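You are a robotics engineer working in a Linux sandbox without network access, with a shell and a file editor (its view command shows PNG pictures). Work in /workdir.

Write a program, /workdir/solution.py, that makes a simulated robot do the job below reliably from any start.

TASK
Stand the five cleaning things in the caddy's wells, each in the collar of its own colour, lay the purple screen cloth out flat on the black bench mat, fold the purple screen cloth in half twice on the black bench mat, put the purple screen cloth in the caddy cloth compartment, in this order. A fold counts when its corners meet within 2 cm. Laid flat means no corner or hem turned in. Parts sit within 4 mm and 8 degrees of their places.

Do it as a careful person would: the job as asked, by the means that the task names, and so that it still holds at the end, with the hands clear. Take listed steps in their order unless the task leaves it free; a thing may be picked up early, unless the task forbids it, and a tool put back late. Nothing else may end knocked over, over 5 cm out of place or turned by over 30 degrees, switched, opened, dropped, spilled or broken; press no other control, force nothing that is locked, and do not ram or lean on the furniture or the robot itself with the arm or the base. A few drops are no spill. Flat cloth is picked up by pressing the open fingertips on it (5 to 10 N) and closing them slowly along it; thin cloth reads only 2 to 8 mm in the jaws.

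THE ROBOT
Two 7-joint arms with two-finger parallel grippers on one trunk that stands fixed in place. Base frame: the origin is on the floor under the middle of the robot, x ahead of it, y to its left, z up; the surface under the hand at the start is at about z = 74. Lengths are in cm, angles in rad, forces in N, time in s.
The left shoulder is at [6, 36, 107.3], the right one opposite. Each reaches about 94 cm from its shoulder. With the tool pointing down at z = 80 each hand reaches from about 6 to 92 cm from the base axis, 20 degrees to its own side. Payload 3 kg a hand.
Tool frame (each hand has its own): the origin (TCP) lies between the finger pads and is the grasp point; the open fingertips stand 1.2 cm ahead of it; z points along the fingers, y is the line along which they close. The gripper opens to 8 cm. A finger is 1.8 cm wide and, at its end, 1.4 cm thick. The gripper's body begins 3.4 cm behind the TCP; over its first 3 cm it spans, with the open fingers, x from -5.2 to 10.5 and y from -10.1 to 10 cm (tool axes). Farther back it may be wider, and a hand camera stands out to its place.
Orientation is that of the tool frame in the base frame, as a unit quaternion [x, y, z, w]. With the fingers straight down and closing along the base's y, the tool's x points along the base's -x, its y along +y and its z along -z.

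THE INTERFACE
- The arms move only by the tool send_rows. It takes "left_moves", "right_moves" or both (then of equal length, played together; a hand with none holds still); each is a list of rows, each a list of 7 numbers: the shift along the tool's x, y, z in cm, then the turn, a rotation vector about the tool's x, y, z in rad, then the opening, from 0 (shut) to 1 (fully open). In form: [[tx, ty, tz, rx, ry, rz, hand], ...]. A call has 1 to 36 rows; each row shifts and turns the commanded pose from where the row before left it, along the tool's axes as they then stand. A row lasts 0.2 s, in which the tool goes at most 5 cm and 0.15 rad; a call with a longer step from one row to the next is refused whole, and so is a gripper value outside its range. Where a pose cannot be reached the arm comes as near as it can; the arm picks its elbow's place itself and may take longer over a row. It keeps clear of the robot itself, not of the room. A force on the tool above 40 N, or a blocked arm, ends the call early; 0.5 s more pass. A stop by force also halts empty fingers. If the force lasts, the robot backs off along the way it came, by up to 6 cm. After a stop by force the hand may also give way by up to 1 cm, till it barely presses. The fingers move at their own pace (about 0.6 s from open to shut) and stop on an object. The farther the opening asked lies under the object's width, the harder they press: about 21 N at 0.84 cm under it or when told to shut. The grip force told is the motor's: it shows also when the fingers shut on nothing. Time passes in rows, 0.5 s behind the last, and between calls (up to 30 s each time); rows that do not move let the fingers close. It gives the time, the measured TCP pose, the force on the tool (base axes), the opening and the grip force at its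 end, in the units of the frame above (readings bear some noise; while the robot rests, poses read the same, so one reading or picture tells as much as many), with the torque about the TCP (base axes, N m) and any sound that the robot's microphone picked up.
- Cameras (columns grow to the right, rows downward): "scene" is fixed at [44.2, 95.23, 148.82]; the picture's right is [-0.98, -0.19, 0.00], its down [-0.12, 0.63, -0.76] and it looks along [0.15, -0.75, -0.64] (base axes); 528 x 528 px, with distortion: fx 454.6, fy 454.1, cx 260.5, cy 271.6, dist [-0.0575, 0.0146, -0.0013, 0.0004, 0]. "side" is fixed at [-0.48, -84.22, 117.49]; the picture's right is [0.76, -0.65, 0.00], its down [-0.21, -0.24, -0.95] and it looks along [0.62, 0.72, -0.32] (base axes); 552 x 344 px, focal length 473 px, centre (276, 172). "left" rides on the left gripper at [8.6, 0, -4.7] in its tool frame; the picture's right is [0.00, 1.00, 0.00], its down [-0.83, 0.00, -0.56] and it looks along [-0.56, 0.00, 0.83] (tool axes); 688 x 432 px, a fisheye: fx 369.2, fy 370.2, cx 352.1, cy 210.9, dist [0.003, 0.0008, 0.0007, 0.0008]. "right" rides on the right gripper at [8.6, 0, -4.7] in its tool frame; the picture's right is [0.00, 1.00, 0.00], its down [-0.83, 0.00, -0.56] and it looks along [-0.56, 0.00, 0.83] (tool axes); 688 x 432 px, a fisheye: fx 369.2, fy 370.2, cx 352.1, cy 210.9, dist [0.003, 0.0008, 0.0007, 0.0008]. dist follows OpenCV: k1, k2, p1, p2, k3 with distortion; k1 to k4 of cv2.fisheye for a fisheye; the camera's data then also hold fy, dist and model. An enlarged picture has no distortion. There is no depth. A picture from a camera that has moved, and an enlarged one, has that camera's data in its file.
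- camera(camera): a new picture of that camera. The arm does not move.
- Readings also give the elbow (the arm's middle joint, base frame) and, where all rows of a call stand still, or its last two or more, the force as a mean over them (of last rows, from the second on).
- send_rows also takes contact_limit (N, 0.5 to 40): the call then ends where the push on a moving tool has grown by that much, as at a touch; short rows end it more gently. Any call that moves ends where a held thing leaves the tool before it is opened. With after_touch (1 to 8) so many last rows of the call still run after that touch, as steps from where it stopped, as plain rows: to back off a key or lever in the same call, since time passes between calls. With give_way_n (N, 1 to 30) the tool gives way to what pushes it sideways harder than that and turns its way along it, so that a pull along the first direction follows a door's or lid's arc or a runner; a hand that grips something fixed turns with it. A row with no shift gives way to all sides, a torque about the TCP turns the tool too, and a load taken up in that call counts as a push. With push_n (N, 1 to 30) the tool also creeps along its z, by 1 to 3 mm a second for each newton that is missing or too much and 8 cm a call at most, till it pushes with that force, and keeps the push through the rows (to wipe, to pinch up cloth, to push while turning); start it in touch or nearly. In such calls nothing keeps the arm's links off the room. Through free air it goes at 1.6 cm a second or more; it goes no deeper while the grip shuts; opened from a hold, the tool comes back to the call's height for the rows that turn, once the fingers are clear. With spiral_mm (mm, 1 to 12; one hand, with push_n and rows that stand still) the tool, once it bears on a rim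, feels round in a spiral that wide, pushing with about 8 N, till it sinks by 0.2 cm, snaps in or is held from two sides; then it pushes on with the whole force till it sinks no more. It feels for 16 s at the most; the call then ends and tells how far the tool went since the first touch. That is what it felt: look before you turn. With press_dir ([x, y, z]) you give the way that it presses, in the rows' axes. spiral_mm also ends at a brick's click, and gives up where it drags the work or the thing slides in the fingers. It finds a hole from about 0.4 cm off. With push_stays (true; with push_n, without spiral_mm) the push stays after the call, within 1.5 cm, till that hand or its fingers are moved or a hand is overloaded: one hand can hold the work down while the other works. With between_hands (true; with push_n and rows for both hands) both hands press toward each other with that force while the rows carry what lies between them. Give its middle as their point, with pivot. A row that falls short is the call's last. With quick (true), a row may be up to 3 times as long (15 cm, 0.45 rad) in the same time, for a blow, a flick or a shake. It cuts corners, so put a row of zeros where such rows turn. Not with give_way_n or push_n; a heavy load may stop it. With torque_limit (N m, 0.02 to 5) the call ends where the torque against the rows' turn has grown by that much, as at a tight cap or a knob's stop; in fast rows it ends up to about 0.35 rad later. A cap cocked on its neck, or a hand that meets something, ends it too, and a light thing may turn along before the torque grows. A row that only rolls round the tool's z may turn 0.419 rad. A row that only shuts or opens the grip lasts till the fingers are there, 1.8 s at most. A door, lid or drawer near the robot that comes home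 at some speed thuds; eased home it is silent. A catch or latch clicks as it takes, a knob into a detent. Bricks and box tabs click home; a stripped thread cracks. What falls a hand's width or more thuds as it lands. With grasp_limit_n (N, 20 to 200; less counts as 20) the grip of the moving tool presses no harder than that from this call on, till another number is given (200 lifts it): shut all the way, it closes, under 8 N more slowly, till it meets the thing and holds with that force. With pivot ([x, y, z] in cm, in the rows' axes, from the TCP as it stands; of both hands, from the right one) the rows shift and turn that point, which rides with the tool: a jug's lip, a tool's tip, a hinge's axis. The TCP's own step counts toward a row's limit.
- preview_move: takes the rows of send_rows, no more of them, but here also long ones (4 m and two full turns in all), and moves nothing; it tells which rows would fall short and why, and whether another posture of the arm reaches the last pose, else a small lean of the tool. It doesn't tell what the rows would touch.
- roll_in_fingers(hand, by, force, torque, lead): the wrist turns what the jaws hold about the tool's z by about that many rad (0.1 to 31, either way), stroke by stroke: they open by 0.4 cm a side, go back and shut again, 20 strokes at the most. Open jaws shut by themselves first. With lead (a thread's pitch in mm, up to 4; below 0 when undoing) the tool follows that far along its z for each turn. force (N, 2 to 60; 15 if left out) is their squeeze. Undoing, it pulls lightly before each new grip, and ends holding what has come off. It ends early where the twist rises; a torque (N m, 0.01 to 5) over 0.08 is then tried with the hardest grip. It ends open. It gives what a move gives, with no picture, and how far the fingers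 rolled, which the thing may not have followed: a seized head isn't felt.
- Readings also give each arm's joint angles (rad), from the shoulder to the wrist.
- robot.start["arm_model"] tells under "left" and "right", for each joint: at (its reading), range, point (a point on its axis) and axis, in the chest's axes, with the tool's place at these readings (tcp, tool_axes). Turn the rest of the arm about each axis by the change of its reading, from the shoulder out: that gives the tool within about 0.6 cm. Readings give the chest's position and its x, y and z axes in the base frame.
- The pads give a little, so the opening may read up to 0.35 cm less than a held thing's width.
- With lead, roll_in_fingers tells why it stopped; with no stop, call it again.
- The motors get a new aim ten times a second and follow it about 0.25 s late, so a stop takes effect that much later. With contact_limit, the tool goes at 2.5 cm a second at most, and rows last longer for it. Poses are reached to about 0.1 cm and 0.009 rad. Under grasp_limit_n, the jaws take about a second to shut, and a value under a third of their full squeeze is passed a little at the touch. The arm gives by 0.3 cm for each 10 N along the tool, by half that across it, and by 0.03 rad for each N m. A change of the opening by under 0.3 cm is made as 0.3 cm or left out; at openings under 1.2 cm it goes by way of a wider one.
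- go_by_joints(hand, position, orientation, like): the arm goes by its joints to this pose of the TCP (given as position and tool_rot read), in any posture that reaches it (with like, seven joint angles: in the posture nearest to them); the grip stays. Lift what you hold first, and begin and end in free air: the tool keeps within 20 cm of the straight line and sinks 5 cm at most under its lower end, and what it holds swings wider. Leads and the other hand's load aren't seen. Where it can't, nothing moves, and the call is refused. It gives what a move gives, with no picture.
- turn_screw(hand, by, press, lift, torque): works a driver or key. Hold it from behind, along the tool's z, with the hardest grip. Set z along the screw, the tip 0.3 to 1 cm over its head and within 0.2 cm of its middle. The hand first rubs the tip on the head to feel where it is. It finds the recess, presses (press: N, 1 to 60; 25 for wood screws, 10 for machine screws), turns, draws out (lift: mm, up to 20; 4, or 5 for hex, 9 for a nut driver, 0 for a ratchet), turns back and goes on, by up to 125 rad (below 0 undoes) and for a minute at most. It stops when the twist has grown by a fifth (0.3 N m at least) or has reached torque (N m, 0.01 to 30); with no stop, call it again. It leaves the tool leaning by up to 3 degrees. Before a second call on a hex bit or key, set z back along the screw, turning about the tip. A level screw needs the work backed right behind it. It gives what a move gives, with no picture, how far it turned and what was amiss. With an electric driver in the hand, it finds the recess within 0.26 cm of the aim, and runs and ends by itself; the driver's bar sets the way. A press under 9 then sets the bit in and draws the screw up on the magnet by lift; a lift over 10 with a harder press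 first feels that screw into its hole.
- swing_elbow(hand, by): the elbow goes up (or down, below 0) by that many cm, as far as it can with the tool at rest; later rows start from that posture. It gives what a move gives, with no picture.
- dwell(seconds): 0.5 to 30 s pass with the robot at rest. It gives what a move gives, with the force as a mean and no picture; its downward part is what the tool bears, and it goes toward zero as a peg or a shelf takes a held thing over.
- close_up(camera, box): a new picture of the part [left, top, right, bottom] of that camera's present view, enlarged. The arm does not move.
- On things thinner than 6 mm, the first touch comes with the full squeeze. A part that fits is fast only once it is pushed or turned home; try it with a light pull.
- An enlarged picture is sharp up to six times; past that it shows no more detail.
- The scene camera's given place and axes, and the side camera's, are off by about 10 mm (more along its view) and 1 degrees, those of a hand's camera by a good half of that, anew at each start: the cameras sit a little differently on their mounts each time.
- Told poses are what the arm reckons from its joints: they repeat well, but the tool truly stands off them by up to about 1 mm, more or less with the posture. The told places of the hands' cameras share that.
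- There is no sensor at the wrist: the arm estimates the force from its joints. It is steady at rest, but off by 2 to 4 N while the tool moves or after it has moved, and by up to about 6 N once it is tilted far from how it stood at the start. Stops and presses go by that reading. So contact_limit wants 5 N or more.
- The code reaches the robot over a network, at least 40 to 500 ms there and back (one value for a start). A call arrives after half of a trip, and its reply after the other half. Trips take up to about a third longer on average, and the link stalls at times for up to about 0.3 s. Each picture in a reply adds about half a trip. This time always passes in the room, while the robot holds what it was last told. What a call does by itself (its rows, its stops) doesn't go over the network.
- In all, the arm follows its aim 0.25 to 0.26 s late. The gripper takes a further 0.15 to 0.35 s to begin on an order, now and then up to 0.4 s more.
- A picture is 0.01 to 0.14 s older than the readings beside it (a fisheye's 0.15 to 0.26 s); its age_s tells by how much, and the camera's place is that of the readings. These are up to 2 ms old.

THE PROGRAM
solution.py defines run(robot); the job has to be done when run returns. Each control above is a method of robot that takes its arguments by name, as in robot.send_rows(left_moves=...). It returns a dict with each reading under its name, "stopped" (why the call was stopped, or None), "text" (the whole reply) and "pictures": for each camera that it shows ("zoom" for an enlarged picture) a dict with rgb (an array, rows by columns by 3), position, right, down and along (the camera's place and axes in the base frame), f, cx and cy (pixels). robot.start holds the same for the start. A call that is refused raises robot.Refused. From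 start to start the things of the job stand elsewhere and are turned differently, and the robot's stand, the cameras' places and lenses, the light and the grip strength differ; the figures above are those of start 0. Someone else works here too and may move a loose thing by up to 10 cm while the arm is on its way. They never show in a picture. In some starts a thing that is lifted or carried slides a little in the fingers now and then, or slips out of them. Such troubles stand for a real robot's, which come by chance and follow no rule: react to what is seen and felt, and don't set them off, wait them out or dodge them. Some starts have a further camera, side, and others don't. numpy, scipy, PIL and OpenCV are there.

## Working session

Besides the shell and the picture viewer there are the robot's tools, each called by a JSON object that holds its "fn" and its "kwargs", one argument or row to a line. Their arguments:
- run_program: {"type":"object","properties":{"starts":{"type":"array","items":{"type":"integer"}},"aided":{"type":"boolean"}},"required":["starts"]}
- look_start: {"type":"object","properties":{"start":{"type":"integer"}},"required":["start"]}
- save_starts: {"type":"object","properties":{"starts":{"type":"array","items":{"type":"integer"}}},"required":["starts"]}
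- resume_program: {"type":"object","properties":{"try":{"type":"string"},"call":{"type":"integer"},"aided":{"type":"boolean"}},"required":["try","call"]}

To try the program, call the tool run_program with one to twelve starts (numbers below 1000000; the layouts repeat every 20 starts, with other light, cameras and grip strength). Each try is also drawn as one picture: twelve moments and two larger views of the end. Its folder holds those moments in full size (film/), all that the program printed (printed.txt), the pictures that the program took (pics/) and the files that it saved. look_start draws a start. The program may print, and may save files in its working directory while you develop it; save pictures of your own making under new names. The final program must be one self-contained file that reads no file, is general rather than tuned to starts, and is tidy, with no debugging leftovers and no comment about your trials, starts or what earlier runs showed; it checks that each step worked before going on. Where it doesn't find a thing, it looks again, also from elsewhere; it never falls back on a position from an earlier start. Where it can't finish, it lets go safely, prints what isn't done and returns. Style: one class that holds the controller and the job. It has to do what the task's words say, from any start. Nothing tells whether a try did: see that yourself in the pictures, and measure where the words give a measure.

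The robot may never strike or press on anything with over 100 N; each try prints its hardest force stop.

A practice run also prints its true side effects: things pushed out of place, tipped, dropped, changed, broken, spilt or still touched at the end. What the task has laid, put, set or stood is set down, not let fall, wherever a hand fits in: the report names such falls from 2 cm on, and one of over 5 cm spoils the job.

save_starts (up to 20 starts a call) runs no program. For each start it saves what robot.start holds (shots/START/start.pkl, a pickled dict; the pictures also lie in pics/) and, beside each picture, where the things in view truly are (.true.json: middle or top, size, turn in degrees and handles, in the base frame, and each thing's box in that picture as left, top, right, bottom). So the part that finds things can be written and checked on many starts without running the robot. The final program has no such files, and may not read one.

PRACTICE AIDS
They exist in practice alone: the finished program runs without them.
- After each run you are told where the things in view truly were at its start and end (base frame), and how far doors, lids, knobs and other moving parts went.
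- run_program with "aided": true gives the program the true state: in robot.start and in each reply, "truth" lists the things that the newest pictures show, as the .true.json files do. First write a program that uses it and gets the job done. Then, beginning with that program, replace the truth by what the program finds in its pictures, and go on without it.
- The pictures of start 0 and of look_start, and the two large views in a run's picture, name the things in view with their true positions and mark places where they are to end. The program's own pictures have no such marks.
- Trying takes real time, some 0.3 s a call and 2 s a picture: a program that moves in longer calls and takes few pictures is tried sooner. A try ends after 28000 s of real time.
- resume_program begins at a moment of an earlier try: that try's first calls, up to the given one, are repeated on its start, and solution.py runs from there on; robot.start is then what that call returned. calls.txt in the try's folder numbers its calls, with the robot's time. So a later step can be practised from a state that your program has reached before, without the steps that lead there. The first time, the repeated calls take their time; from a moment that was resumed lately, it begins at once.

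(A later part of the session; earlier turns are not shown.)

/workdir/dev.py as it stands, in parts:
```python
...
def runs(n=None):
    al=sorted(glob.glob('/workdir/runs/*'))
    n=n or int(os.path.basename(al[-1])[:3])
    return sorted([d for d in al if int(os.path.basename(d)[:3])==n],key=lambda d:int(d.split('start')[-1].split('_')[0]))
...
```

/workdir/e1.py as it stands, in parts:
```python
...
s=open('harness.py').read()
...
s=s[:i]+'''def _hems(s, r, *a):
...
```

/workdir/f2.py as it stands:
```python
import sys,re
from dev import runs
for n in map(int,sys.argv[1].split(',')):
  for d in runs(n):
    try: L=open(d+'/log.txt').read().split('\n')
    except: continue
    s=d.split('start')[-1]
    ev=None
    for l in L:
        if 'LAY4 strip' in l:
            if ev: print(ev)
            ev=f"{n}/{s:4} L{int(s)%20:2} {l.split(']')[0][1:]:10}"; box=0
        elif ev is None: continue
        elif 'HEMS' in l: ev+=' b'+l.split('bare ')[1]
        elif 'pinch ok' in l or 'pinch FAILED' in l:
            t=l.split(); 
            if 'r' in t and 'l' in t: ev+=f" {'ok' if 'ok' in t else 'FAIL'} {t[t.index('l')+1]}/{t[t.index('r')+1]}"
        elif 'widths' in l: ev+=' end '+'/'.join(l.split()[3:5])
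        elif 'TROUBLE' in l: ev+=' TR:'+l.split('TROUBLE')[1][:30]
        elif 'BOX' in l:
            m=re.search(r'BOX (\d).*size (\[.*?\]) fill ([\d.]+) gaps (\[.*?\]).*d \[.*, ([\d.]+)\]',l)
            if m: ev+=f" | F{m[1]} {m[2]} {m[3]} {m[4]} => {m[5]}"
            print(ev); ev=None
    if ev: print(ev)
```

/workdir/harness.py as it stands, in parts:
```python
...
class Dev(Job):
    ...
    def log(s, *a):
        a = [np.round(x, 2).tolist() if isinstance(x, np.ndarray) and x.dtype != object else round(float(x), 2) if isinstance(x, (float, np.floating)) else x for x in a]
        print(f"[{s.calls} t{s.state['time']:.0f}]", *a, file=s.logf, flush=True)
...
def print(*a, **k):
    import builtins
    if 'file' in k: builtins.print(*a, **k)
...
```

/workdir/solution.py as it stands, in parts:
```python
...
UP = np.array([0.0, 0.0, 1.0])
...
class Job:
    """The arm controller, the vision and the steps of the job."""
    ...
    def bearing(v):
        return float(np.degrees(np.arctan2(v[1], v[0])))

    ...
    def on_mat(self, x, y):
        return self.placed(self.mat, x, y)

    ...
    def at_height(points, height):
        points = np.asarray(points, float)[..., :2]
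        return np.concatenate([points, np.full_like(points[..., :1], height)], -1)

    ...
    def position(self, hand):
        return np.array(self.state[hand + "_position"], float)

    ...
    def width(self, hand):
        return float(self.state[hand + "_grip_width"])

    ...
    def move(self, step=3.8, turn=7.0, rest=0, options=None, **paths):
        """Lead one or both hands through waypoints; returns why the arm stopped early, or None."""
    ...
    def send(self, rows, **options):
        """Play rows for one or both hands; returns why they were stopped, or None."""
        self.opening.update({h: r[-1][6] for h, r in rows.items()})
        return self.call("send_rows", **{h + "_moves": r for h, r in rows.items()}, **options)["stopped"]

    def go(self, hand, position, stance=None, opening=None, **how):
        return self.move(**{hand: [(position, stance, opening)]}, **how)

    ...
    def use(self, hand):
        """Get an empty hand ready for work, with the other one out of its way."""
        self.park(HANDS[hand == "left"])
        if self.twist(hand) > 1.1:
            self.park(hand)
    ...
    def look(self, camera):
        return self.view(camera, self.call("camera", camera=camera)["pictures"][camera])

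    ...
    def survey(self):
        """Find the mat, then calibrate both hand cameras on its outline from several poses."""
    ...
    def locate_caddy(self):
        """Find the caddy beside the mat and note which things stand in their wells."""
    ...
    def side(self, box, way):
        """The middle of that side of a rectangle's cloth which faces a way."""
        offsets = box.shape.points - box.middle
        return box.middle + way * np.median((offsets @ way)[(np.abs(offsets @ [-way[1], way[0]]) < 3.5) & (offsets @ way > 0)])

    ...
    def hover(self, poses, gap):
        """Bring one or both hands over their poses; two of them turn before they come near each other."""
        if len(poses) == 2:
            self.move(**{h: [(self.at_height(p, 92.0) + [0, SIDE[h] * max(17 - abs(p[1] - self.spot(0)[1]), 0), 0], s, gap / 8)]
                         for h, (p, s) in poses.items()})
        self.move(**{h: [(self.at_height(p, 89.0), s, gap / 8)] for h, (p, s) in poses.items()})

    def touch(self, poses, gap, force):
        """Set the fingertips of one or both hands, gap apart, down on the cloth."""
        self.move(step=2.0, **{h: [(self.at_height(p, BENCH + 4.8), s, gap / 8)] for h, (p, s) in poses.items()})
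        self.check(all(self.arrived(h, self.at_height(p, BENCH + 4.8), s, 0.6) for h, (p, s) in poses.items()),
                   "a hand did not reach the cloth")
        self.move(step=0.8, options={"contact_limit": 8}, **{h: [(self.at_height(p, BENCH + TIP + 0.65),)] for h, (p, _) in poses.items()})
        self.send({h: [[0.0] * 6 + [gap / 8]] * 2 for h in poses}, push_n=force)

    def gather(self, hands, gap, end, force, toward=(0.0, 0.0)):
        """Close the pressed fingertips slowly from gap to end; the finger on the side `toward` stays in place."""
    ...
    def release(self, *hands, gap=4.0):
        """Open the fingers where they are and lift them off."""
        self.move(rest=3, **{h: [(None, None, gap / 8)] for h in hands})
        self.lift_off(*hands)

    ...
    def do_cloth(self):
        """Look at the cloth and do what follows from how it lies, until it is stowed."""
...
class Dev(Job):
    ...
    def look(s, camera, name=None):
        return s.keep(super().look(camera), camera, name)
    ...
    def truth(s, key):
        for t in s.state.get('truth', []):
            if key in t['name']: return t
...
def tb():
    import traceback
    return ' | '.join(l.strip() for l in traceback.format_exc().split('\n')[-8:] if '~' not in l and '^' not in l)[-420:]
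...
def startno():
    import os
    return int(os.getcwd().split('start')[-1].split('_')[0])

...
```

```bash
cd /workdir && python3 seq.py 60 | cut -c1-400; grep -H "LAY4 strip" runs/060*/log.txt; cat ar.py; sed -n 1,200p runs/060_start276/log.txt | grep -A60 "LAY4 strip" | cut -c1-170 | head -60
```

```text
start261 | 21:B0(0.21) 9/0.1 toss 39/0.3 hold_across s38.5 29/0.1 hold_along s28.5 | 81:B0(0.76) draw_back lay | 92:B1(0.99) fold_once | 108:B2(0.52)d0.3 !reach_the_cloth | 124:B2(0.51)d0.3 !reach_the_cloth | 140:B2(0.51)d0.5 take_hem s28.4 | 166:B0(0.78) draw_back lay | 177:B1(1.0) fold_once | 193:B2(0.53)d0.5 !reach_the_cloth | 209:B2(0.51)d0.6 !reach_the_cloth | 225:B2(0.51)d0.8 take_hem s28.4 
start262 | 21:B0(0.23) 2/0.2 toss LOST 32/0.2 !not_lie_free | 51:B0(0.35) pf pf 33/3.1 !not_lie_free | 89:B0(0.46) 30/0.3 !not_lie_free | 108:B0(0.35) 31/3.2 !not_lie_free | 127:B0(0.31) 3/0.2 toss 30/5.5 !not_lie_free | 156:B0(0.33) 31/0.2 !not_lie_free | 175:B0(0.34) 29/0.7 !not_lie_free | 194:B0(0.31) 9/4.0 toss END601
start267 | 21:B0(0.19) 5/0.3 toss 38/0.2 hold_across s39.0 30/0.1 LOST hold_along s28.5 | 82:B0(0.77) draw_back lay | 93:B1(0.99) fold_once | 110:B2(0.51)d0.6 !reach_the_cloth | 132:B2(0.49)d0.6 !reach_the_cloth | 154:B2(0.49)d0.8 take_hem s28.6 | 180:B0(0.77) draw_back lay | 191:B1(0.99) fold_once | 208:B2(0.51)d0.6 !reach_the_cloth | 230:B2(0.51)d0.8 !reach_the_cloth | 252:B2(0.5)d1.0 take_hem s
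start272 | 24:B0(0.24) 5/0.2 toss 39/0.2 hold_across s39.8 29/0.1 hold_along s28.6 | 85:B0(0.76) draw_back lay | 96:B1(1.0) fold_once | 112:B2(0.51)d0.5 fold_again | 174:B0(0.27) LOST 18/10.4 !not_lie_free | 194:B0(0.24) 26/0.3 !not_lie_free | 214:B0(0.27) 37/0.3 hold_across s36.0 24/0.1 hold_along s26.3 | 261:B0(0.79) END600
start276 | 21:B0(0.22) 12/0.3 toss 38/0.4 pf hold_across s39.0 29/0.2 hold_along s28.6 | 89:B0(0.77) draw_back lay | 100:B1(1.0) smooth | 105:B1(1.0) fold_once | 121:B2(0.51)d2.4 !reach_the_cloth | 136:B0(0.5) !reach_the_cloth | 151:B0(0.49) take_hem s28.5 !not_hang_open | 180:B0(0.38) 36/0.1 hold_across s32.5 23/0.4 hold_along !on_the_way | 227:B0(0.41) 38/0.2 END600
start279 | 21:B0(0.24) 5/0.3 toss 36/0.3 hold_across s38.4 30/0.1 hold_along s28.6 | 79:B0(0.75) draw_back lay | 90:B1(0.99) fold_once | 107:B2(0.51)d0.7 !reach_the_cloth | 130:B2(0.49)d0.8 !reach_the_cloth | 154:B2(0.49)d0.9 take_hem s28.4 | 180:B0(0.78) draw_back lay | 191:B1(1.0) fold_once | 207:B2(0.53)d0.6 !reach_the_cloth | 230:B2(0.51)d0.7 !reach_the_cloth | 253:B2(0.51)d0.9 END602
start283 | 21:B0(0.21) 9/0.3 toss 37/0.5 hold_across s35.8 29/0.1 hold_along s28.4 | 79:B0(0.76) draw_back lay | 90:B1(0.99) smooth | 97:B1(0.99) fold_once | 113:B2(0.52)d0.9 !reach_the_cloth | 130:B2(0.5)d0.7 !reach_the_cloth | 147:B2(0.5)d1.0 take_hem s28.5 | 173:B0(0.77) draw_back lay | 184:B1(1.0) smooth | 194:B1(1.0) fold_once | 211:B2(0.52)d0.8 !reach_the_cloth | 228:B2(0.5)d0.9 END600
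start286 | 21:B0(0.22) 14/0.4 toss 37/0.2 hold_across s38.8 26/0.3 hold_along s26.7 !not_hang_open | 82:B0(0.41) 38/0.3 hold_across s36.8 25/0.3 hold_along s27.5 !not_hang_open | 135:B0(0.57) take_hem s28.4 | 161:B0(0.56) draw_back lay | 172:B1(1.0) fold_once | 188:B2(0.53)d1.0 fold_again | 222:B3(0.26)d2.5 | 228:B3(0.26)d2.5 stow | 240:B3(0.26)d2.9 DONE571 END571
start287 | 21:B0(0.19) 7/0.3 toss 37/0.3 pf hold_across s38.4 29/0.2 hold_along s27.0 | 90:B0(0.76) draw_back lay | 101:B1(0.99) fold_once | 118:B2(0.5)d0.4 !reach_the_cloth | 140:B2(0.49)d0.6 !reach_the_cloth | 155:B2(0.49)d0.8 take_hem s28.4 | 181:B0(0.77) draw_back lay | 192:B1(0.99) smooth | 203:B1(0.99) fold_once | 220:B2(0.51)d0.5 !reach_the_cloth | 235:B2(0.49)d0.7 !reach_the_cloth END600
start292 | 24:B0(0.24) 5/0.3 toss 38/0.4 hold_across s39.0 29/0.4 hold_along s28.4 | 84:B0(0.68) draw_back lay | 95:B0(0.9) take_hem s28.4 | 122:B0(0.69) draw_back lay | 133:B1(1.0) fold_once | 149:B2(0.53)d0.5 fold_again | 192:B0(0.28) 28/0.8 !not_lie_free | 211:B0(0.39) END606
start295 | 23:B0(0.24) 18/0.4 toss 36/1.0 hold_across s35.2 26/0.2 hold_along s28.6 | 88:B0(0.76) draw_back lay | 100:B0(0.99) smooth | 105:B0(0.99) smooth | 110:B0(0.99) take_hem s28.4 | 137:B0(0.75) draw_back lay | 149:B0(0.99) smooth | 154:B0(0.99) smooth | 159:B0(0.99) take_hem s28.3 | 185:B0(0.76) draw_back lay | 196:B0(1.0) smooth | 201:B0(1.0) smooth | 206:B0(1.0) take_hem s28.5 | 235:B0(0.
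start296 | 21:B0(0.22) 12/0.3 toss 38/0.3 hold_across s39.1 29/0.1 hold_along s28.4 | 81:B0(0.77) draw_back lay | 93:B1(1.0) fold_once | 109:B2(0.51)d0.3 fold_again | 136:B0(0.27) | 141:B0(0.27) | 152:B0(0.27) stow | 164:B0(0.27) 7/0.3 toss pf 30/5.0 !not_lie_free | 208:B0(0.34) 25/2.5 !not_lie_free | 227:B0(0.34) !had_been_seen | 232:B0(0.34) pf END601
runs/060_start261/log.txt:[108 t269]   LAY4 strip (0.2 0.2 0.1) (0.1 31.5 0.0) (0.3 31.6 0.2) max 31.6
runs/060_start261/log.txt:[124 t302]   LAY4 strip (0.2 0.1 0.1) (0.1 30.2 0.0) (0.3 30.3 0.2) max 30.3
runs/060_start261/log.txt:[193 t470]   LAY4 strip (0.2 0.4 0.1) (0.2 31.5 0.0) (0.2 31.8 0.2) max 31.8
runs/060_start261/log.txt:[209 t502]   LAY4 strip (0.3 0.5 0.1) (0.6 31.0 0.0) (0.3 30.8 0.2) max 31.0
runs/060_start267/log.txt:[110 t252]   LAY4 strip (0.4 0.4 0.1) (0.1 31.6 0.0) (0.1 31.8 0.0) max 31.8
runs/060_start267/log.txt:[132 t292]   LAY4 strip (0.4 0.5 0.1) (0.5 30.3 0.0) (0.6 30.6 0.0) max 30.6
runs/060_start267/log.txt:[208 t464]   LAY4 strip (0.4 0.4 0.1) (0.1 31.5 0.0) (0.1 31.5 0.1) max 31.5
runs/060_start267/log.txt:[230 t505]   LAY4 strip (0.5 0.6 0.1) (0.5 30.1 0.0) (0.6 30.5 0.0) max 30.5
runs/060_start272/log.txt:[112 t250]   LAY4 strip (0.4 0.2 0.1) (0.3 31.6 0.0) (0.3 31.5 0.1) max 31.6
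runs/060_start276/log.txt:[121 t297]   LAY4 strip (0.1 1.0 0.2) (2.1 32.3 0.0) (0.1 31.1 0.5) max 32.4
runs/060_start276/log.txt:[136 t336]   LAY4 strip (0.0 1.2 0.2) (2.0 31.4 0.0) (0.1 30.0 0.5) max 31.5
runs/060_start279/log.txt:[107 t257]   LAY4 strip (0.5 0.4 0.3) (0.2 31.5 0.1) (0.1 31.7 0.2) max 31.7
runs/060_start279/log.txt:[130 t302]   LAY4 strip (0.3 0.7 0.3) (0.3 30.6 0.1) (0.2 30.6 0.2) max 30.6
runs/060_start279/log.txt:[207 t490]   LAY4 strip (0.4 0.4 0.3) (0.2 31.4 0.1) (0.1 31.5 0.2) max 31.5
runs/060_start279/log.txt:[230 t538]   LAY4 strip (0.3 0.6 0.3) (0.0 30.3 0.1) (0.2 30.4 0.2) max 30.4
runs/060_start283/log.txt:[113 t293]   LAY4 strip (0.2 0.4 0.5) (0.3 31.0 0.5) (0.2 31.8 0.8) max 31.8
runs/060_start283/log.txt:[130 t331]   LAY4 strip (0.1 0.5 0.5) (0.3 30.0 0.4) (0.1 30.5 0.7) max 30.5
runs/060_start283/log.txt:[211 t546]   LAY4 strip (0.4 0.4 0.4) (0.4 30.9 0.4) (0.1 31.6 0.7) max 31.6
runs/060_start283/log.txt:[228 t585]   LAY4 strip (0.1 0.8 0.4) (0.2 30.3 0.4) (-0.2 30.6 0.6) max 30.6
runs/060_start286/log.txt:[188 t448]   LAY4 strip (0.0 -0.5 0.5) (-0.1 31.2 -0.4) (0.2 30.3 -0.3) max 31.7
runs/060_start287/log.txt:[118 t280]   LAY4 strip (0.4 0.1 0.1) (0.1 31.5 0.0) (0.0 31.5 0.3) max 31.5
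runs/060_start287/log.txt:[140 t326]   LAY4 strip (0.1 0.6 0.2) (0.2 30.3 0.0) (0.0 29.8 0.3) max 30.3
runs/060_start287/log.txt:[220 t535]   LAY4 strip (0.4 0.3 0.1) (0.3 31.4 0.0) (0.1 31.6 0.1) max 31.6
runs/060_start287/log.txt:[235 t569]   LAY4 strip (0.3 0.6 0.1) (0.3 30.1 0.0) (0.0 30.2 0.2) max 30.2
runs/060_start292/log.txt:[149 t412]   LAY4 strip (0.0 0.1 0.1) (-0.1 31.5 0.0) (0.0 31.3 0.5) max 31.5
runs/060_start296/log.txt:[109 t265]   LAY4 strip (0.0 0.3 0.1) (0.0 31.3 0.0) (-0.1 31.6 0.1) max 31.6
from dev import *
from tools import sheet
ims=[];lab=[]
for a in sys.argv[2:]:
    st,*cs=a.split(':')
    for c in cs:
        v=loadview(f'/workdir/runs/{sys.argv[1]}_start{st}/arch{int(c):03d}.pkl')
        im=v.rgb[432:252:-1,550:150:-1].astype(float); im=np.clip(255*(im/np.percentile(im,99))**0.85,0,255).astype(np.uint8)
        ims.append(im); lab.append(f'{st}:{c}')
sheet(ims,4,'v/a.png',1.0,lab)
[121 t297]   LAY4 strip (0.1 1.0 0.2) (2.1 32.3 0.0) (0.1 31.1 0.5) max 32.4
[128 t314]   ARCH gathered 7 12 [2.7, 1.7, 0.6] ref 0.0 z 75.56 w 4.31
[128 t314]   LAY4 gathered 7 12 (-0.2 1.6 0.2) (1.6 30.5 0.0) (-0.2 29.0 0.5) max 30.5
[130 t322]   ARCH opened [0.2, 0.3, 0.4] ref 0.0 z 75.58 w 7.05
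[130 t322]   LAY4 opened (0.0 1.3 0.2) (2.0 31.4 0.0) (0.1 30.0 0.5) max 31.5
[131 t324] TROUBLE a hand did not reach the cloth
[136 t336] BOX 0 at [55.1, -1.5] size [16.0, 32.5] fill 0.96 gaps [1.2, 0.6, 0.5, 0.3] | open 0.5 top 75.4 d [1.2, 2.4, 28.8, 30.0, 30.3, 31.5] z 74.6
[136 t336]   LAY4 strip (0.0 1.2 0.2) (2.0 31.4 0.0) (0.1 30.0 0.5) max 31.5
[143 t352]   ARCH gathered 7 12 [1.0, 1.2, 0.6] ref 0.0 z 75.57 w 4.28
[143 t352]   LAY4 gathered 7 12 (-0.1 1.4 0.2) (1.7 29.7 0.0) (0.0 28.2 0.5) max 29.7
[145 t356]   ARCH opened [0.3, 0.4, 0.3] ref 0.0 z 75.57 w 7.03
[145 t356]   LAY4 opened (0.1 1.2 0.2) (2.2 30.9 0.0) (0.4 29.5 0.5) max 31.0
[146 t358] TROUBLE a hand did not reach the cloth
[151 t369] BOX 0 at [55.2, -1.4] size [16.1, 32.5] fill 0.95 gaps [1.4, 0.4, 0.6, 0.3] | open 0.49 top 75.4 d [1.2, 2.3, 28.5, 29.7, 30.0, 31.2] z 74.6
[151 t369]   best ([62.6, -17.7], 0.9, 0.08, 'err', 15.5) 4
[167 t409] TAKE_HEM done
[169 t417]   stretch 28.53 0.3 0.19
[172 t426] TROUBLE the cloth did not hang open
[180 t443] BOX 0 at [58.9, -1.8] size [13.2, 32.8] fill 0.89 gaps [1.0, 0.7, 0.6, 0.2] | open 0.38 top 76.8 d [3.5, 6.1, 28.1, 28.4, 29.9, 30.2] z 75.3
[180 t443]   best ([52.3, -16.6], 1.1, 0.09, 'err', 0.5) 4
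[193 t474]   trailing [62.5, -8.8] 97 2.1 dist 35.5 err 0.1
[200 t492] HOLD_ACROSS done
[203 t504]   stretch 32.52 0.21 0.21
[211 t521]   trailing [49.5, -12.2] 93 1.0 dist 23.2 err 0.4
[218 t536] HOLD_ALONG done
[219 t538] NOTE ['left hand out of reach, approached as far as the arm can: row 4 (row 4: the arm would meet the other arm; short by 2.0 cm and 0.087 rad)']
[219 t538] TROUBLE the cloth was lost on the way
[227 t554] BOX 0 at [64.2, 4.5] size [23.7, 23.8] fill 0.74 gaps [1.1, 1.0, 0.7, 0.1] | open 0.41 top 79.8 d [7.3, 12.0, 13.1, 19.0, 20.2, 25.9] z 74.9
[227 t554]   best ([58.7, 16.3], 1.8, 0.06, 'err', 0.7) 5
[239 t590]   trailing [61.1, -6.0] 94 1.1 dist 37.9 err 0.2
[246 t600] File "solution.py", line 232, in send | return self.call("send_rows", **{h + "_moves": r for h, r in rows.items()}, **options)["stopped"] | File "solution.py",
[246 t600] END
```

```bash
cd /workdir && python3 f2.py 55,57,58 | cut -c1-220; for s in 286 296; do grep -A14 "GAP" runs/060_start$s/log.txt | cut -c1-200; done
```

```text
55/40   L 0 551 t1257  b1.76 ok 0.19/0.3 end 0.19/0.3 | F3 [17.2, 17.0] 0.91 [0.8, 0.6, 0.5, 1.0] => 2.1
55/41   L 1 250 t570   b1.84 ok 0.17/0.28 end 0.17/0.32 | F3 [16.7, 16.5] 0.94 [0.4, 0.3, 1.4, 0.5] => 1.3
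55/42   L 2 330 t824   b1.92 ok 0.15/0.23 end 0.15/0.23 | F3 [16.3, 16.3] 0.95 [0.4, 0.4, 1.6, 0.7] => 1.3
55/43   L 3 254 t606   b1.28 ok 0.12/0.32 end 0.12/0.28 | F3 [16.8, 16.5] 0.93 [0.4, 0.4, 1.6, 0.3] => 1.4
55/45   L 5 285 t582   b2.08 ok 0.18/0.22 end 0.18/0.29 | F3 [17.0, 16.4] 0.94 [0.2, 0.5, 1.5, 0.3] => 1.4
55/46   L 6 353 t766   b1.56 ok 0.16/0.23 end 0.16/0.26 | F3 [16.0, 16.4] 0.97 [0.4, 0.5, 1.1, 0.3] => 1.1
55/47   L 7 254 t554   b0.92 b1.84 ok 0.18/0.28 end 0.18/0.33 | F3 [16.6, 16.8] 0.94 [0.3, 0.4, 1.3, 0.2] => 1.4
55/48   L 8 307 t640   b0.96 b1.44 ok 0.18/0.25 end 0.18/0.29 | F3 [16.4, 16.3] 0.94 [0.3, 0.4, 1.5, 0.4] => 1.2
55/49   L 9 572 t1369  b1.36
55/50   L10 288 t629   b1.72 ok 0.2/0.29 end 0.2/0.33 | F3 [16.6, 16.6] 0.93 [0.3, 0.4, 1.0, 1.3] => 1.0
55/51   L11 304 t667   b2.0 ok 0.2/0.4 end 0.2/0.4 | F3 [16.6, 16.4] 0.95 [0.3, 0.4, 1.2, 0.5] => 1.2
57/120  L 0 384 t799   b1.0 ok 0.33/0.15 end 0.33/0.15 | F0 [19.8, 18.4] 0.78 [1.0, 2.6, 0.8, 1.5] => 8.4
57/120  L 0 496 t1092  b1.48 ok 0.18/0.3 end 0.18/0.26 | F3 [16.5, 16.0] 0.94 [0.3, 0.2, 1.3, 0.7] => 1.7
57/124  L 4 297 t634   b0.88 ok 0.35/0.26 end 0.19/0.29 | F0 [16.5, 17.3] 0.92 [0.9, 0.5, 0.5, 0.2] => 1.4
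57/124  L 4 403 t897   b0.8 b0.84 b2.08 ok 0.19/0.22 end 0.19/0.26 | F3 [16.4, 16.4] 0.96 [0.4, 0.6, 0.4, 0.2] => 1.9
57/127  L 7 338 t788   b1.44 ok 0.22/0.27 end 0.22/0.27 | F3 [16.2, 16.2] 0.97 [0.2, 0.4, 0.5, 0.7] => 1.4
57/129  L 9 364 t764   b1.28 ok 0.19/0.29 end 0.19/0.42 | F3 [16.7, 16.5] 0.94 [0.1, 0.1, 0.8, 1.0] => 1.3
57/134  L14 366 t764   b1.72 ok 0.19/0.26 end 0.19/0.28 | F3 [16.3, 16.4] 0.95 [0.2, 0.5, 1.0, 0.5] => 1.1
57/144  L 4 295 t678   b0.52 b0.48 b1.04 ok 0.2/0.34 end 0.2/0.34 | F3 [16.4, 16.4] 0.95 [0.3, 0.4, 1.1, 0.1] => 1.0
57/147  L 7 328 t779   b1.76 ok 0.16/0.27 end 0.19/0.3 | F3 [16.6, 16.5] 0.93 [0.3, 0.2, 1.2, 0.5] => 1.4
57/149  L 9 270 t624   b1.08 FAIL 0.18/0.0 TR: the folded cloth could not be | F0 [16.3, 29.6] 0.94 [1.0, 0.2, 0.2, 0.2] => 29.6
57/149  L 9 494 t1232  b1.64 ok 0.18/0.22 end 0.18/0.22 | F3 [16.1, 16.6] 0.93 [0.3, 0.8, 0.9, 0.3] => 3.9
57/154  L14 269 t573   b1.64 ok 0.18/0.26 end 0.22/0.26 | F3 [16.6, 16.2] 0.97 [0.3, 0.5, 1.2, 0.9] => 1.2
57/154  L14 407 t940   b1.24 ok 0.18/0.22 end 0.18/0.22 | F3 [16.5, 16.7] 0.94 [0.3, 0.3, 2.2, 0.9] => 1.3
57/158  L18 377 t828   b0.8 b2.56 ok 0.17/0.19 end 0.17/0.19 | F3 [16.6, 16.3] 0.92 [0.2, 0.7, 1.8, 0.1] => 4.7
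58/160  L 0 320 t744   b1.04 b3.32 ok 0.2/0.27 end 0.2/0.27 | F3 [16.6, 16.4] 0.92 [0.5, 0.4, 1.5, 1.0] => 2.3
58/164  L 4 282 t591   b1.72 b1.84 ok 0.27/0.3 end 0.21/0.33 | F3 [16.6, 16.8] 0.94 [0.4, 0.4, 0.6, 1.6] => 1.4
58/167  L 7 259 t647   b2.0 b1.48 ok 0.17/0.17 end 0.17/0.17 | F3 [16.0, 16.8] 0.93 [0.3, 0.6, 1.2, 0.9] => 1.7
58/167  L 7 471 t1259  b2.08 b1.88 ok 0.31/0.27 end 0.31/0.24 | F3 [16.6, 16.4] 0.94 [0.2, 0.2, 0.4, 0.2] => 1.2
58/169  L 9 370 t882   b1.32 b1.28 ok 0.17/0.17 end 0.17/0.17 | F0 [22.9, 21.6] 0.68 [2.7, 0.0, 0.4, 0.5] => 17.0
58/172  L12 252 t516   b1.72 b2.08 ok 0.14/0.24 end 0.14/0.25 | F0 [16.7, 17.6] 0.91 [0.9, 0.6, 1.5, 0.4] => 2.2
58/172  L12 386 t865   b1.28 b2.12 ok 0.18/0.23 end 0.18/0.24 | F3 [16.5, 16.3] 0.94 [0.3, 0.3, 1.4, 1.0] => 1.2
58/173  L13 249 t581   b1.4 b2.04 ok 0.19/0.26 end 0.19/0.26 | F3 [16.4, 16.6] 0.93 [0.4, 0.3, 0.8, 0.2] => 0.9
58/173  L13 471 t1170  b1.56 b1.28 ok 0.26/0.26 end 0.26/0.26 | F3 [16.8, 16.5] 0.94 [0.5, 0.3, 0.5, 0.7] => 1.8
58/174  L14 300 t639   b0.64 b0.72 ok 0.18/0.22 end 0.18/0.22 | F0 [21.3, 25.5] 0.68 [1.1, 0.1, 1.3, 0.5] => 23.6
58/174  L14 612 t1419  b1.92 b1.32 ok 0.18/0.22 end 0.18/0.22 | F3 [16.0, 16.4] 0.95 [0.2, 0.4, 1.7, 0.4] => 1.3
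58/175  L15 262 t561   b1.6 b2.24 ok 0.16/0.27 end 0.16/0.27 | F3 [16.6, 16.7] 0.93 [0.2, 0.4, 1.4, 0.3] => 2.1
58/176  L16 245 t533   bnan bnan bnan bnan bnan bnan bnan bnan ok 0.19/0.22 end 0.19/0.22 | F0 [23.2, 21.8] 0.68 [2.7, 0.1, 0.7, 0.3] => 17.0
58/176  L16 400 t936   bnan b0.44 bnan b0.4 b0.32 b0.48 b0.56 b0.76 ok 0.19/0.19 end 0.19/0.19 | F0 [21.3, 19.3] 0.77 [2.4, 1.8, 1.2, 0.2] => 12.3
58/177  L17 255 t638   b1.4 b1.56 ok 0.17/0.3 end 0.17/0.34 | F3 [16.5, 16.3] 0.95 [0.2, 0.5, 1.1, 0.4] => 1.0
58/178  L18 290 t672   b0.56 b0.88 b0.84 b1.2 ok 0.19/0.24 end 0.19/0.26 | F3 [16.3, 16.4] 0.94 [0.0, 0.4, 1.7, 0.5] => 1.4
58/179  L19 254 t588   b2.56 b3.24 | F2 [16.4, 32.2] 0.96 [0.7, 0.4, 0.4, 0.1] => 31.8
58/179  L19 321 t759   bnan b1.84 ok 0.15/0.22 end 0.15/0.2 | F3 [16.3, 17.6] 0.9 [0.6, 1.0, 1.5, 1.2] => 4.0
58/179  L19 519 t1305  b2.12 b3.08 ok 0.17/0.22 end 0.17/0.2 | F3 [16.2, 16.4] 0.93 [0.3, 0.7, 1.6, 0.6] => 1.7
[229 t545]   GAP 4.0 8
[234 t554] pinch ok l 0.26 9.6
[238 t569] STOW done
[240 t571] BOX 3 at [57.3, 39.8] size [16.4, 17.5] fill 0.92 gaps [0.3, 0.7, 0.5, 0.9] | open 0.26 top 77.4 d [0.5, 1.0, 1.1, 2.0, 2.8, 2.9] z 74.9
[240 t571]   LAY4 box (1.0 0.5 -0.1) (0.4 -0.2 0.2) (1.3 2.5 0.0) max 2.9
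[240 t571] DONE
[240 t571] END
[142 t348]   GAP 4.0 8
[147 t357] pinch ok l 0.2 10.6
[152 t366] BOX 0 at [55.6, -2.5] size [17.6, 16.5] fill 0.93 gaps [0.6, 1.3, 0.5, 0.3] | open 0.27 top 76.6 d [0.5, 0.9, 1.9, 2.0, 2.2, 2.2] z 74.7
[152 t366]   LAY4 box (1.9 -0.6 -0.2) (-0.1 0.2 0.4) (1.4 -1.3 0.0) max 2.2
[153 t370]   GAP 5.5 8
[158 t379] pinch ok l 0.19 44.7
[162 t395] STOW done
[164 t397] BOX 0 at [62.4, 42.7] size [16.6, 18.9] fill 0.9 gaps [0.6, 0.9, 0.6, 1.2] | open 0.27 top 77.3 d [0.4, 0.9, 1.8, 2.0, 2.2, 2.5] z 75.4
[164 t397]   LAY4 box (0.6 1.6 -0.5) (-0.3 0.0 0.3) (1.5 1.6 -0.2) max 2.5
[164 t397]   best None 4
[172 t417] pinch ok l 0.24 44.7
[180 t445]   trailing [66.4, -4.7] 112 1.8 dist 7.4 err 0.3
[180 t445] TOSS done
[187 t466] pinch FAILED r 0.05 0.1
[202 t506]   trailing [66.6, -15.3] 107 1.8 dist 30.2 err 5.0
[202 t506] TROUBLE the opposite corner did not lie free
[208 t519] BOX 0 at [56.5, -29.1] size [16.2, 33.0] fill 0.63 gaps [1.6, 2.0, 2.1, 0.5] | open 0.34 top 79.8 d [8.0, 9.6, 10.3, 15.3, 19.8, 24.5] z 74.4
[208 t519]   best ([66.4, -14.8], 1.6, 0.09, 'err', 4.9) 4
[221 t554]   trailing [53.8, -19.5] 82 2.7 dist 24.8 err 2.5
```

```bash
cd /workdir && cat > gl.py <<'E'
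import sys,re,dev
for d in dev.runs(int(sys.argv[1])):
    print(d.split('/')[-1],end=' ')
    for l in open(d+'/log.txt'):
        m=re.match(r'\[(\d+) t\d+\]\s+LAY4 (.*?) \((.*?)\) \((.*?)\) \((.*?)\)',l)
        if m:
            a,b,c=[[float(x) for x in m[k].split()] for k in (3,4,5)]
            if b[1]>20: print(('\n   ' if 'strip' in m[2] else '')+f"{m[2]}[{m[1]}] {b[1]:.1f}/{c[1]-a[1]:.1f} |",end=' ')
            else: print(f"{m[2]}[{m[1]}] {a} {b} {c} |",end=' ')
    print()
E
python3 gl.py 60
```

```text
060_start261 
   strip[108] 31.5/31.4 | gathered 8 12[115] 29.8/29.3 | opened[117] 30.2/30.0 | 
   strip[124] 30.2/30.2 | gathered 8 12[131] 29.5/28.5 | opened[133] 29.7/29.4 | 
   strip[193] 31.5/31.4 | gathered 8 12[200] 30.8/29.1 | opened[202] 30.9/30.2 | 
   strip[209] 31.0/30.3 | gathered 8 12[216] 29.9/28.7 | opened[218] 30.4/29.6 | 
060_start262 
060_start267 
   strip[110] 31.6/31.4 | gathered 8 5[117] 31.3/29.3 | opened[119] 31.3/30.4 | gathered 7 12[124] 30.4/29.1 | opened[126] 30.6/29.7 | 
   strip[132] 30.3/30.1 | gathered 8 5[139] 29.2/29.6 | opened[141] 30.0/29.8 | gathered 7 12[146] 29.1/29.0 | opened[148] 29.6/29.2 | 
   strip[208] 31.5/31.1 | gathered 8 5[215] 31.4/29.1 | opened[217] 31.4/29.9 | gathered 7 12[222] 30.3/28.7 | opened[224] 30.5/29.4 | 
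   strip[230] 30.1/29.9 | gathered 8 5[237] 29.5/29.3 | opened[239] 30.0/29.7 | gathered 7 12[244] 29.4/28.9 | opened[246] 29.7/29.2 | 
060_start272 
   strip[112] 31.6/31.3 | gathered 7 12[119] 30.1/28.6 | opened[121] 30.6/29.9 | gathered 8 12[126] 29.8/27.7 | opened[128] 30.4/29.3 | gathered 7 5[133] 30.3/28.1 | opened[135] 30.4/29.3 | gathered 8 5[140] 30.1/27.5 | opened[142] 30.6/29.0 | gathered 7 12[147] 29.8/26.9 | opened[149] 30.1/28.1 | gathered 8 12[154] 29.2/26.2 | lifted[156] 29.2/26.2 | shut[158] 26.9/19.3 | held[166] [2.2, 0.4, -0.4] [-3.4, 3.2, -0.4] [1.8, -0.6, -0.3] | box[174] [2.2, 0.3, -0.4] [-3.4, 3.1, -0.4] [1.6, -0.6, -0.3] | box[194] [-0.9, 1.0, 0.0] [4.0, -1.4, 0.1] [0.3, 4.1, 0.1] | 
060_start276 
   strip[121] 32.3/30.1 | gathered 7 12[128] 30.5/27.4 | opened[130] 31.4/28.7 | 
   strip[136] 31.4/28.8 | gathered 7 12[143] 29.7/26.8 | opened[145] 30.9/28.3 | 
060_start279 
   strip[107] 31.5/31.3 | gathered 8 5[115] 31.2/29.1 | opened[117] 31.2/30.4 | gathered 7 12[122] 30.6/29.0 | opened[124] 30.6/29.7 | 
   strip[130] 30.6/29.9 | gathered 8 5[138] 30.6/28.5 | opened[140] 30.7/29.4 | gathered 7 12[145] 30.0/28.2 | opened[147] 30.2/28.9 | 
   strip[207] 31.4/31.1 | gathered 8 5[214] 31.2/29.1 | opened[216] 31.3/30.1 | gathered 7 12[221] 29.9/28.8 | opened[223] 30.2/29.5 | 
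   strip[230] 30.3/29.8 | gathered 8 5[237] 30.3/28.5 | opened[239] 30.3/29.2 | gathered 7 12[244] 29.5/28.0 | opened[246] 29.9/28.8 | 
060_start283 
   strip[113] 31.0/31.4 | gathered 7 12[121] 29.8/29.1 | opened[123] 30.0/29.7 | 
   strip[130] 30.0/30.0 | gathered 7 12[138] 29.8/28.8 | opened[140] 29.9/29.3 | 
   strip[211] 30.9/31.2 | gathered 7 12[219] 30.2/29.2 | opened[221] 30.3/29.8 | 
   strip[228] 30.3/29.8 | 
060_start286 
   strip[188] 31.2/30.8 | gathered 8 5[195] 30.7/28.2 | opened[197] 31.0/28.9 | gathered 7 12[202] 29.8/27.5 | lifted[204] 29.8/27.4 | shut[206] 27.6/23.6 | held[214] [2.0, -1.4, 0.0] [-0.2, -0.5, 0.0] [1.7, -0.3, 0.3] | box[222] [2.0, -1.5, 0.0] [-0.1, -0.5, 0.0] [1.7, -0.3, 0.3] | box[228] [2.0, -1.5, 0.0] [-0.1, -0.5, 0.0] [1.7, -0.3, 0.3] | box[240] [1.0, 0.5, -0.1] [0.4, -0.2, 0.2] [1.3, 2.5, 0.0] | 
060_start287 
   strip[118] 31.5/31.4 | gathered 7 12[125] 30.7/29.3 | opened[127] 30.7/29.5 | gathered 8 12[132] 30.2/28.6 | opened[134] 30.2/29.0 | 
   strip[140] 30.3/29.2 | gathered 7 12[147] 29.9/28.2 | opened[149] 30.0/28.7 | 
   strip[220] 31.4/31.3 | gathered 7 12[227] 29.9/29.1 | opened[229] 30.1/29.6 | 
   strip[235] 30.1/29.6 | gathered 7 12[242] 29.5/28.3 | opened[244] 29.6/28.8 | 
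060_start292 
   strip[149] 31.5/31.2 | gathered 8 12[157] 29.7/28.6 | opened[159] 30.2/29.8 | gathered 7 5[164] 29.7/27.9 | opened[166] 29.8/29.4 | gathered 8 5[171] 29.5/27.5 | lifted[173] 29.5/27.6 | shut[175] 27.1/23.3 | held[184] [-0.1, 0.0, -0.2] [-4.0, 2.1, -0.3] [-0.8, 0.0, 0.2] | 
060_start295 
060_start296 
   strip[109] 31.3/31.3 | gathered 8 12[116] 29.7/28.6 | lifted[118] 29.7/28.6 | shut[120] 27.5/23.6 | held[128] [1.8, -0.7, -0.2] [-0.1, 0.1, 0.3] [1.4, -1.4, 0.0] | box[136] [1.8, -0.7, -0.2] [-0.1, 0.2, 0.3] [1.4, -1.4, 0.0] | box[141] [1.8, -0.7, -0.2] [-0.1, 0.2, 0.3] [1.4, -1.4, 0.0] | box[152] [1.9, -0.6, -0.2] [-0.1, 0.2, 0.4] [1.4, -1.3, 0.0] | box[164] [0.6, 1.6, -0.5] [-0.3, 0.0, 0.3] [1.5, 1.6, -0.2] | 
```

```bash
cd /workdir && cat > exp8.py <<'E'
class Enough(Exception): pass
def ends(s):
    t = s.truth('purple')
    return t and s.order is not None and np.array(t['own_corners'])[s.order]
def report(s, tag, c0):
    c = ends(s)
    if c is None or c is False or c0 is None: return s.log('  TRIAL', tag, 'no truth')
    d = (c - c0)[:, 1]
    s.log('  TRIAL', tag, 'lower %.1f %.1f top %.1f %.1f' % (d[1], -d[2], d[0], -d[3]), 'w %.2f f %.0f z %.2f' % (s.width('right'), s.state['right_gripper_force'], s.position('right')[2]))
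VARIANTS = [(4.5, 14, 1.1, 16), (4.5, 26, 1.1, 16), (6.0, 14, 1.1, 16), (6.0, 26, 1.1, 16), (5.2, 20, 1.1, 16), (4.5, 20, 1.3, 0), (6.0, 20, 1.3, 0),
            (8.0, 14, 1.1, 16, 6.0, 3.2, 10), (8.0, 20, 1.1, 16, 6.8, 3.6, 14), (3.6, 22, 1.1, 16)]
def fold_again(s, box):
    line, hem, crease = s.bearing(box.inward), s.side(box, -box.inward), s.side(box, box.inward)
    s.use('right')
    for i, aside in enumerate((7.85, -7.85, 0.0)):
        v = VARIANTS[(s.N * 3 + i) % len(VARIANTS)]
        gap, force, inset, pitch = v[:4]
        toward = -np.sign(aside) * box.leftward
        spot = hem + inset * box.inward + aside * box.leftward
        near = {"right": (spot, (line, pitch, 0))}
        s.hover(near, gap); s.touch(near, gap, 7); c0 = ends(s)
        s.send({'right': [[0.0] * 6 + [gap / 8]] * 3}, push_n=force)
        if len(v) > 4:
            s.gather(near, gap, v[4], force, toward); s.look('right', 'arch%03d' % (s.calls + 1)); report(s, f'{v} {aside} half', c0)
            here = s.position('right'); gap, force = v[5:]
            s.go('right', here + 2.2 * UP, step=0.8); s.move(rest=2, right=[(None, None, gap / 8)])
            s.go('right', s.at_height(here, here[2] + 0.9), step=0.8)
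            s.send({'right': [[0.0] * 6 + [gap / 8]] * 3}, push_n=force); report(s, f'{v} {aside} down', c0)
        s.gather(near, gap, 0.0, force, toward)
        s.go('right', s.position('right') + 1.9 * UP, None, 0.0, step=0.6, rest=1)
        s.look('right', 'arch%03d' % (s.calls + 1)); report(s, f'{v} {aside} END', c0)
        s.go('right', s.position('right') - 0.7 * UP, step=0.6)
        s.release('right')
    raise Enough()
Job.fold_again = fold_again
def run(robot):
    j = Dev(robot); n = j.N = startno(); j.cap = 470
    try:
        j.survey(); j.locate_caddy(); j.cloth_place = j.on_mat(-3, -41)
        j.do_cloth(); j.log('DONE')
    except Exception as e:
        j.log(tb())
    j.log('END')
E
python3 dev.py exp8.py && python3 -c "import ast;ast.parse(open('solution.py').read())"
```

```text
(no output)
```

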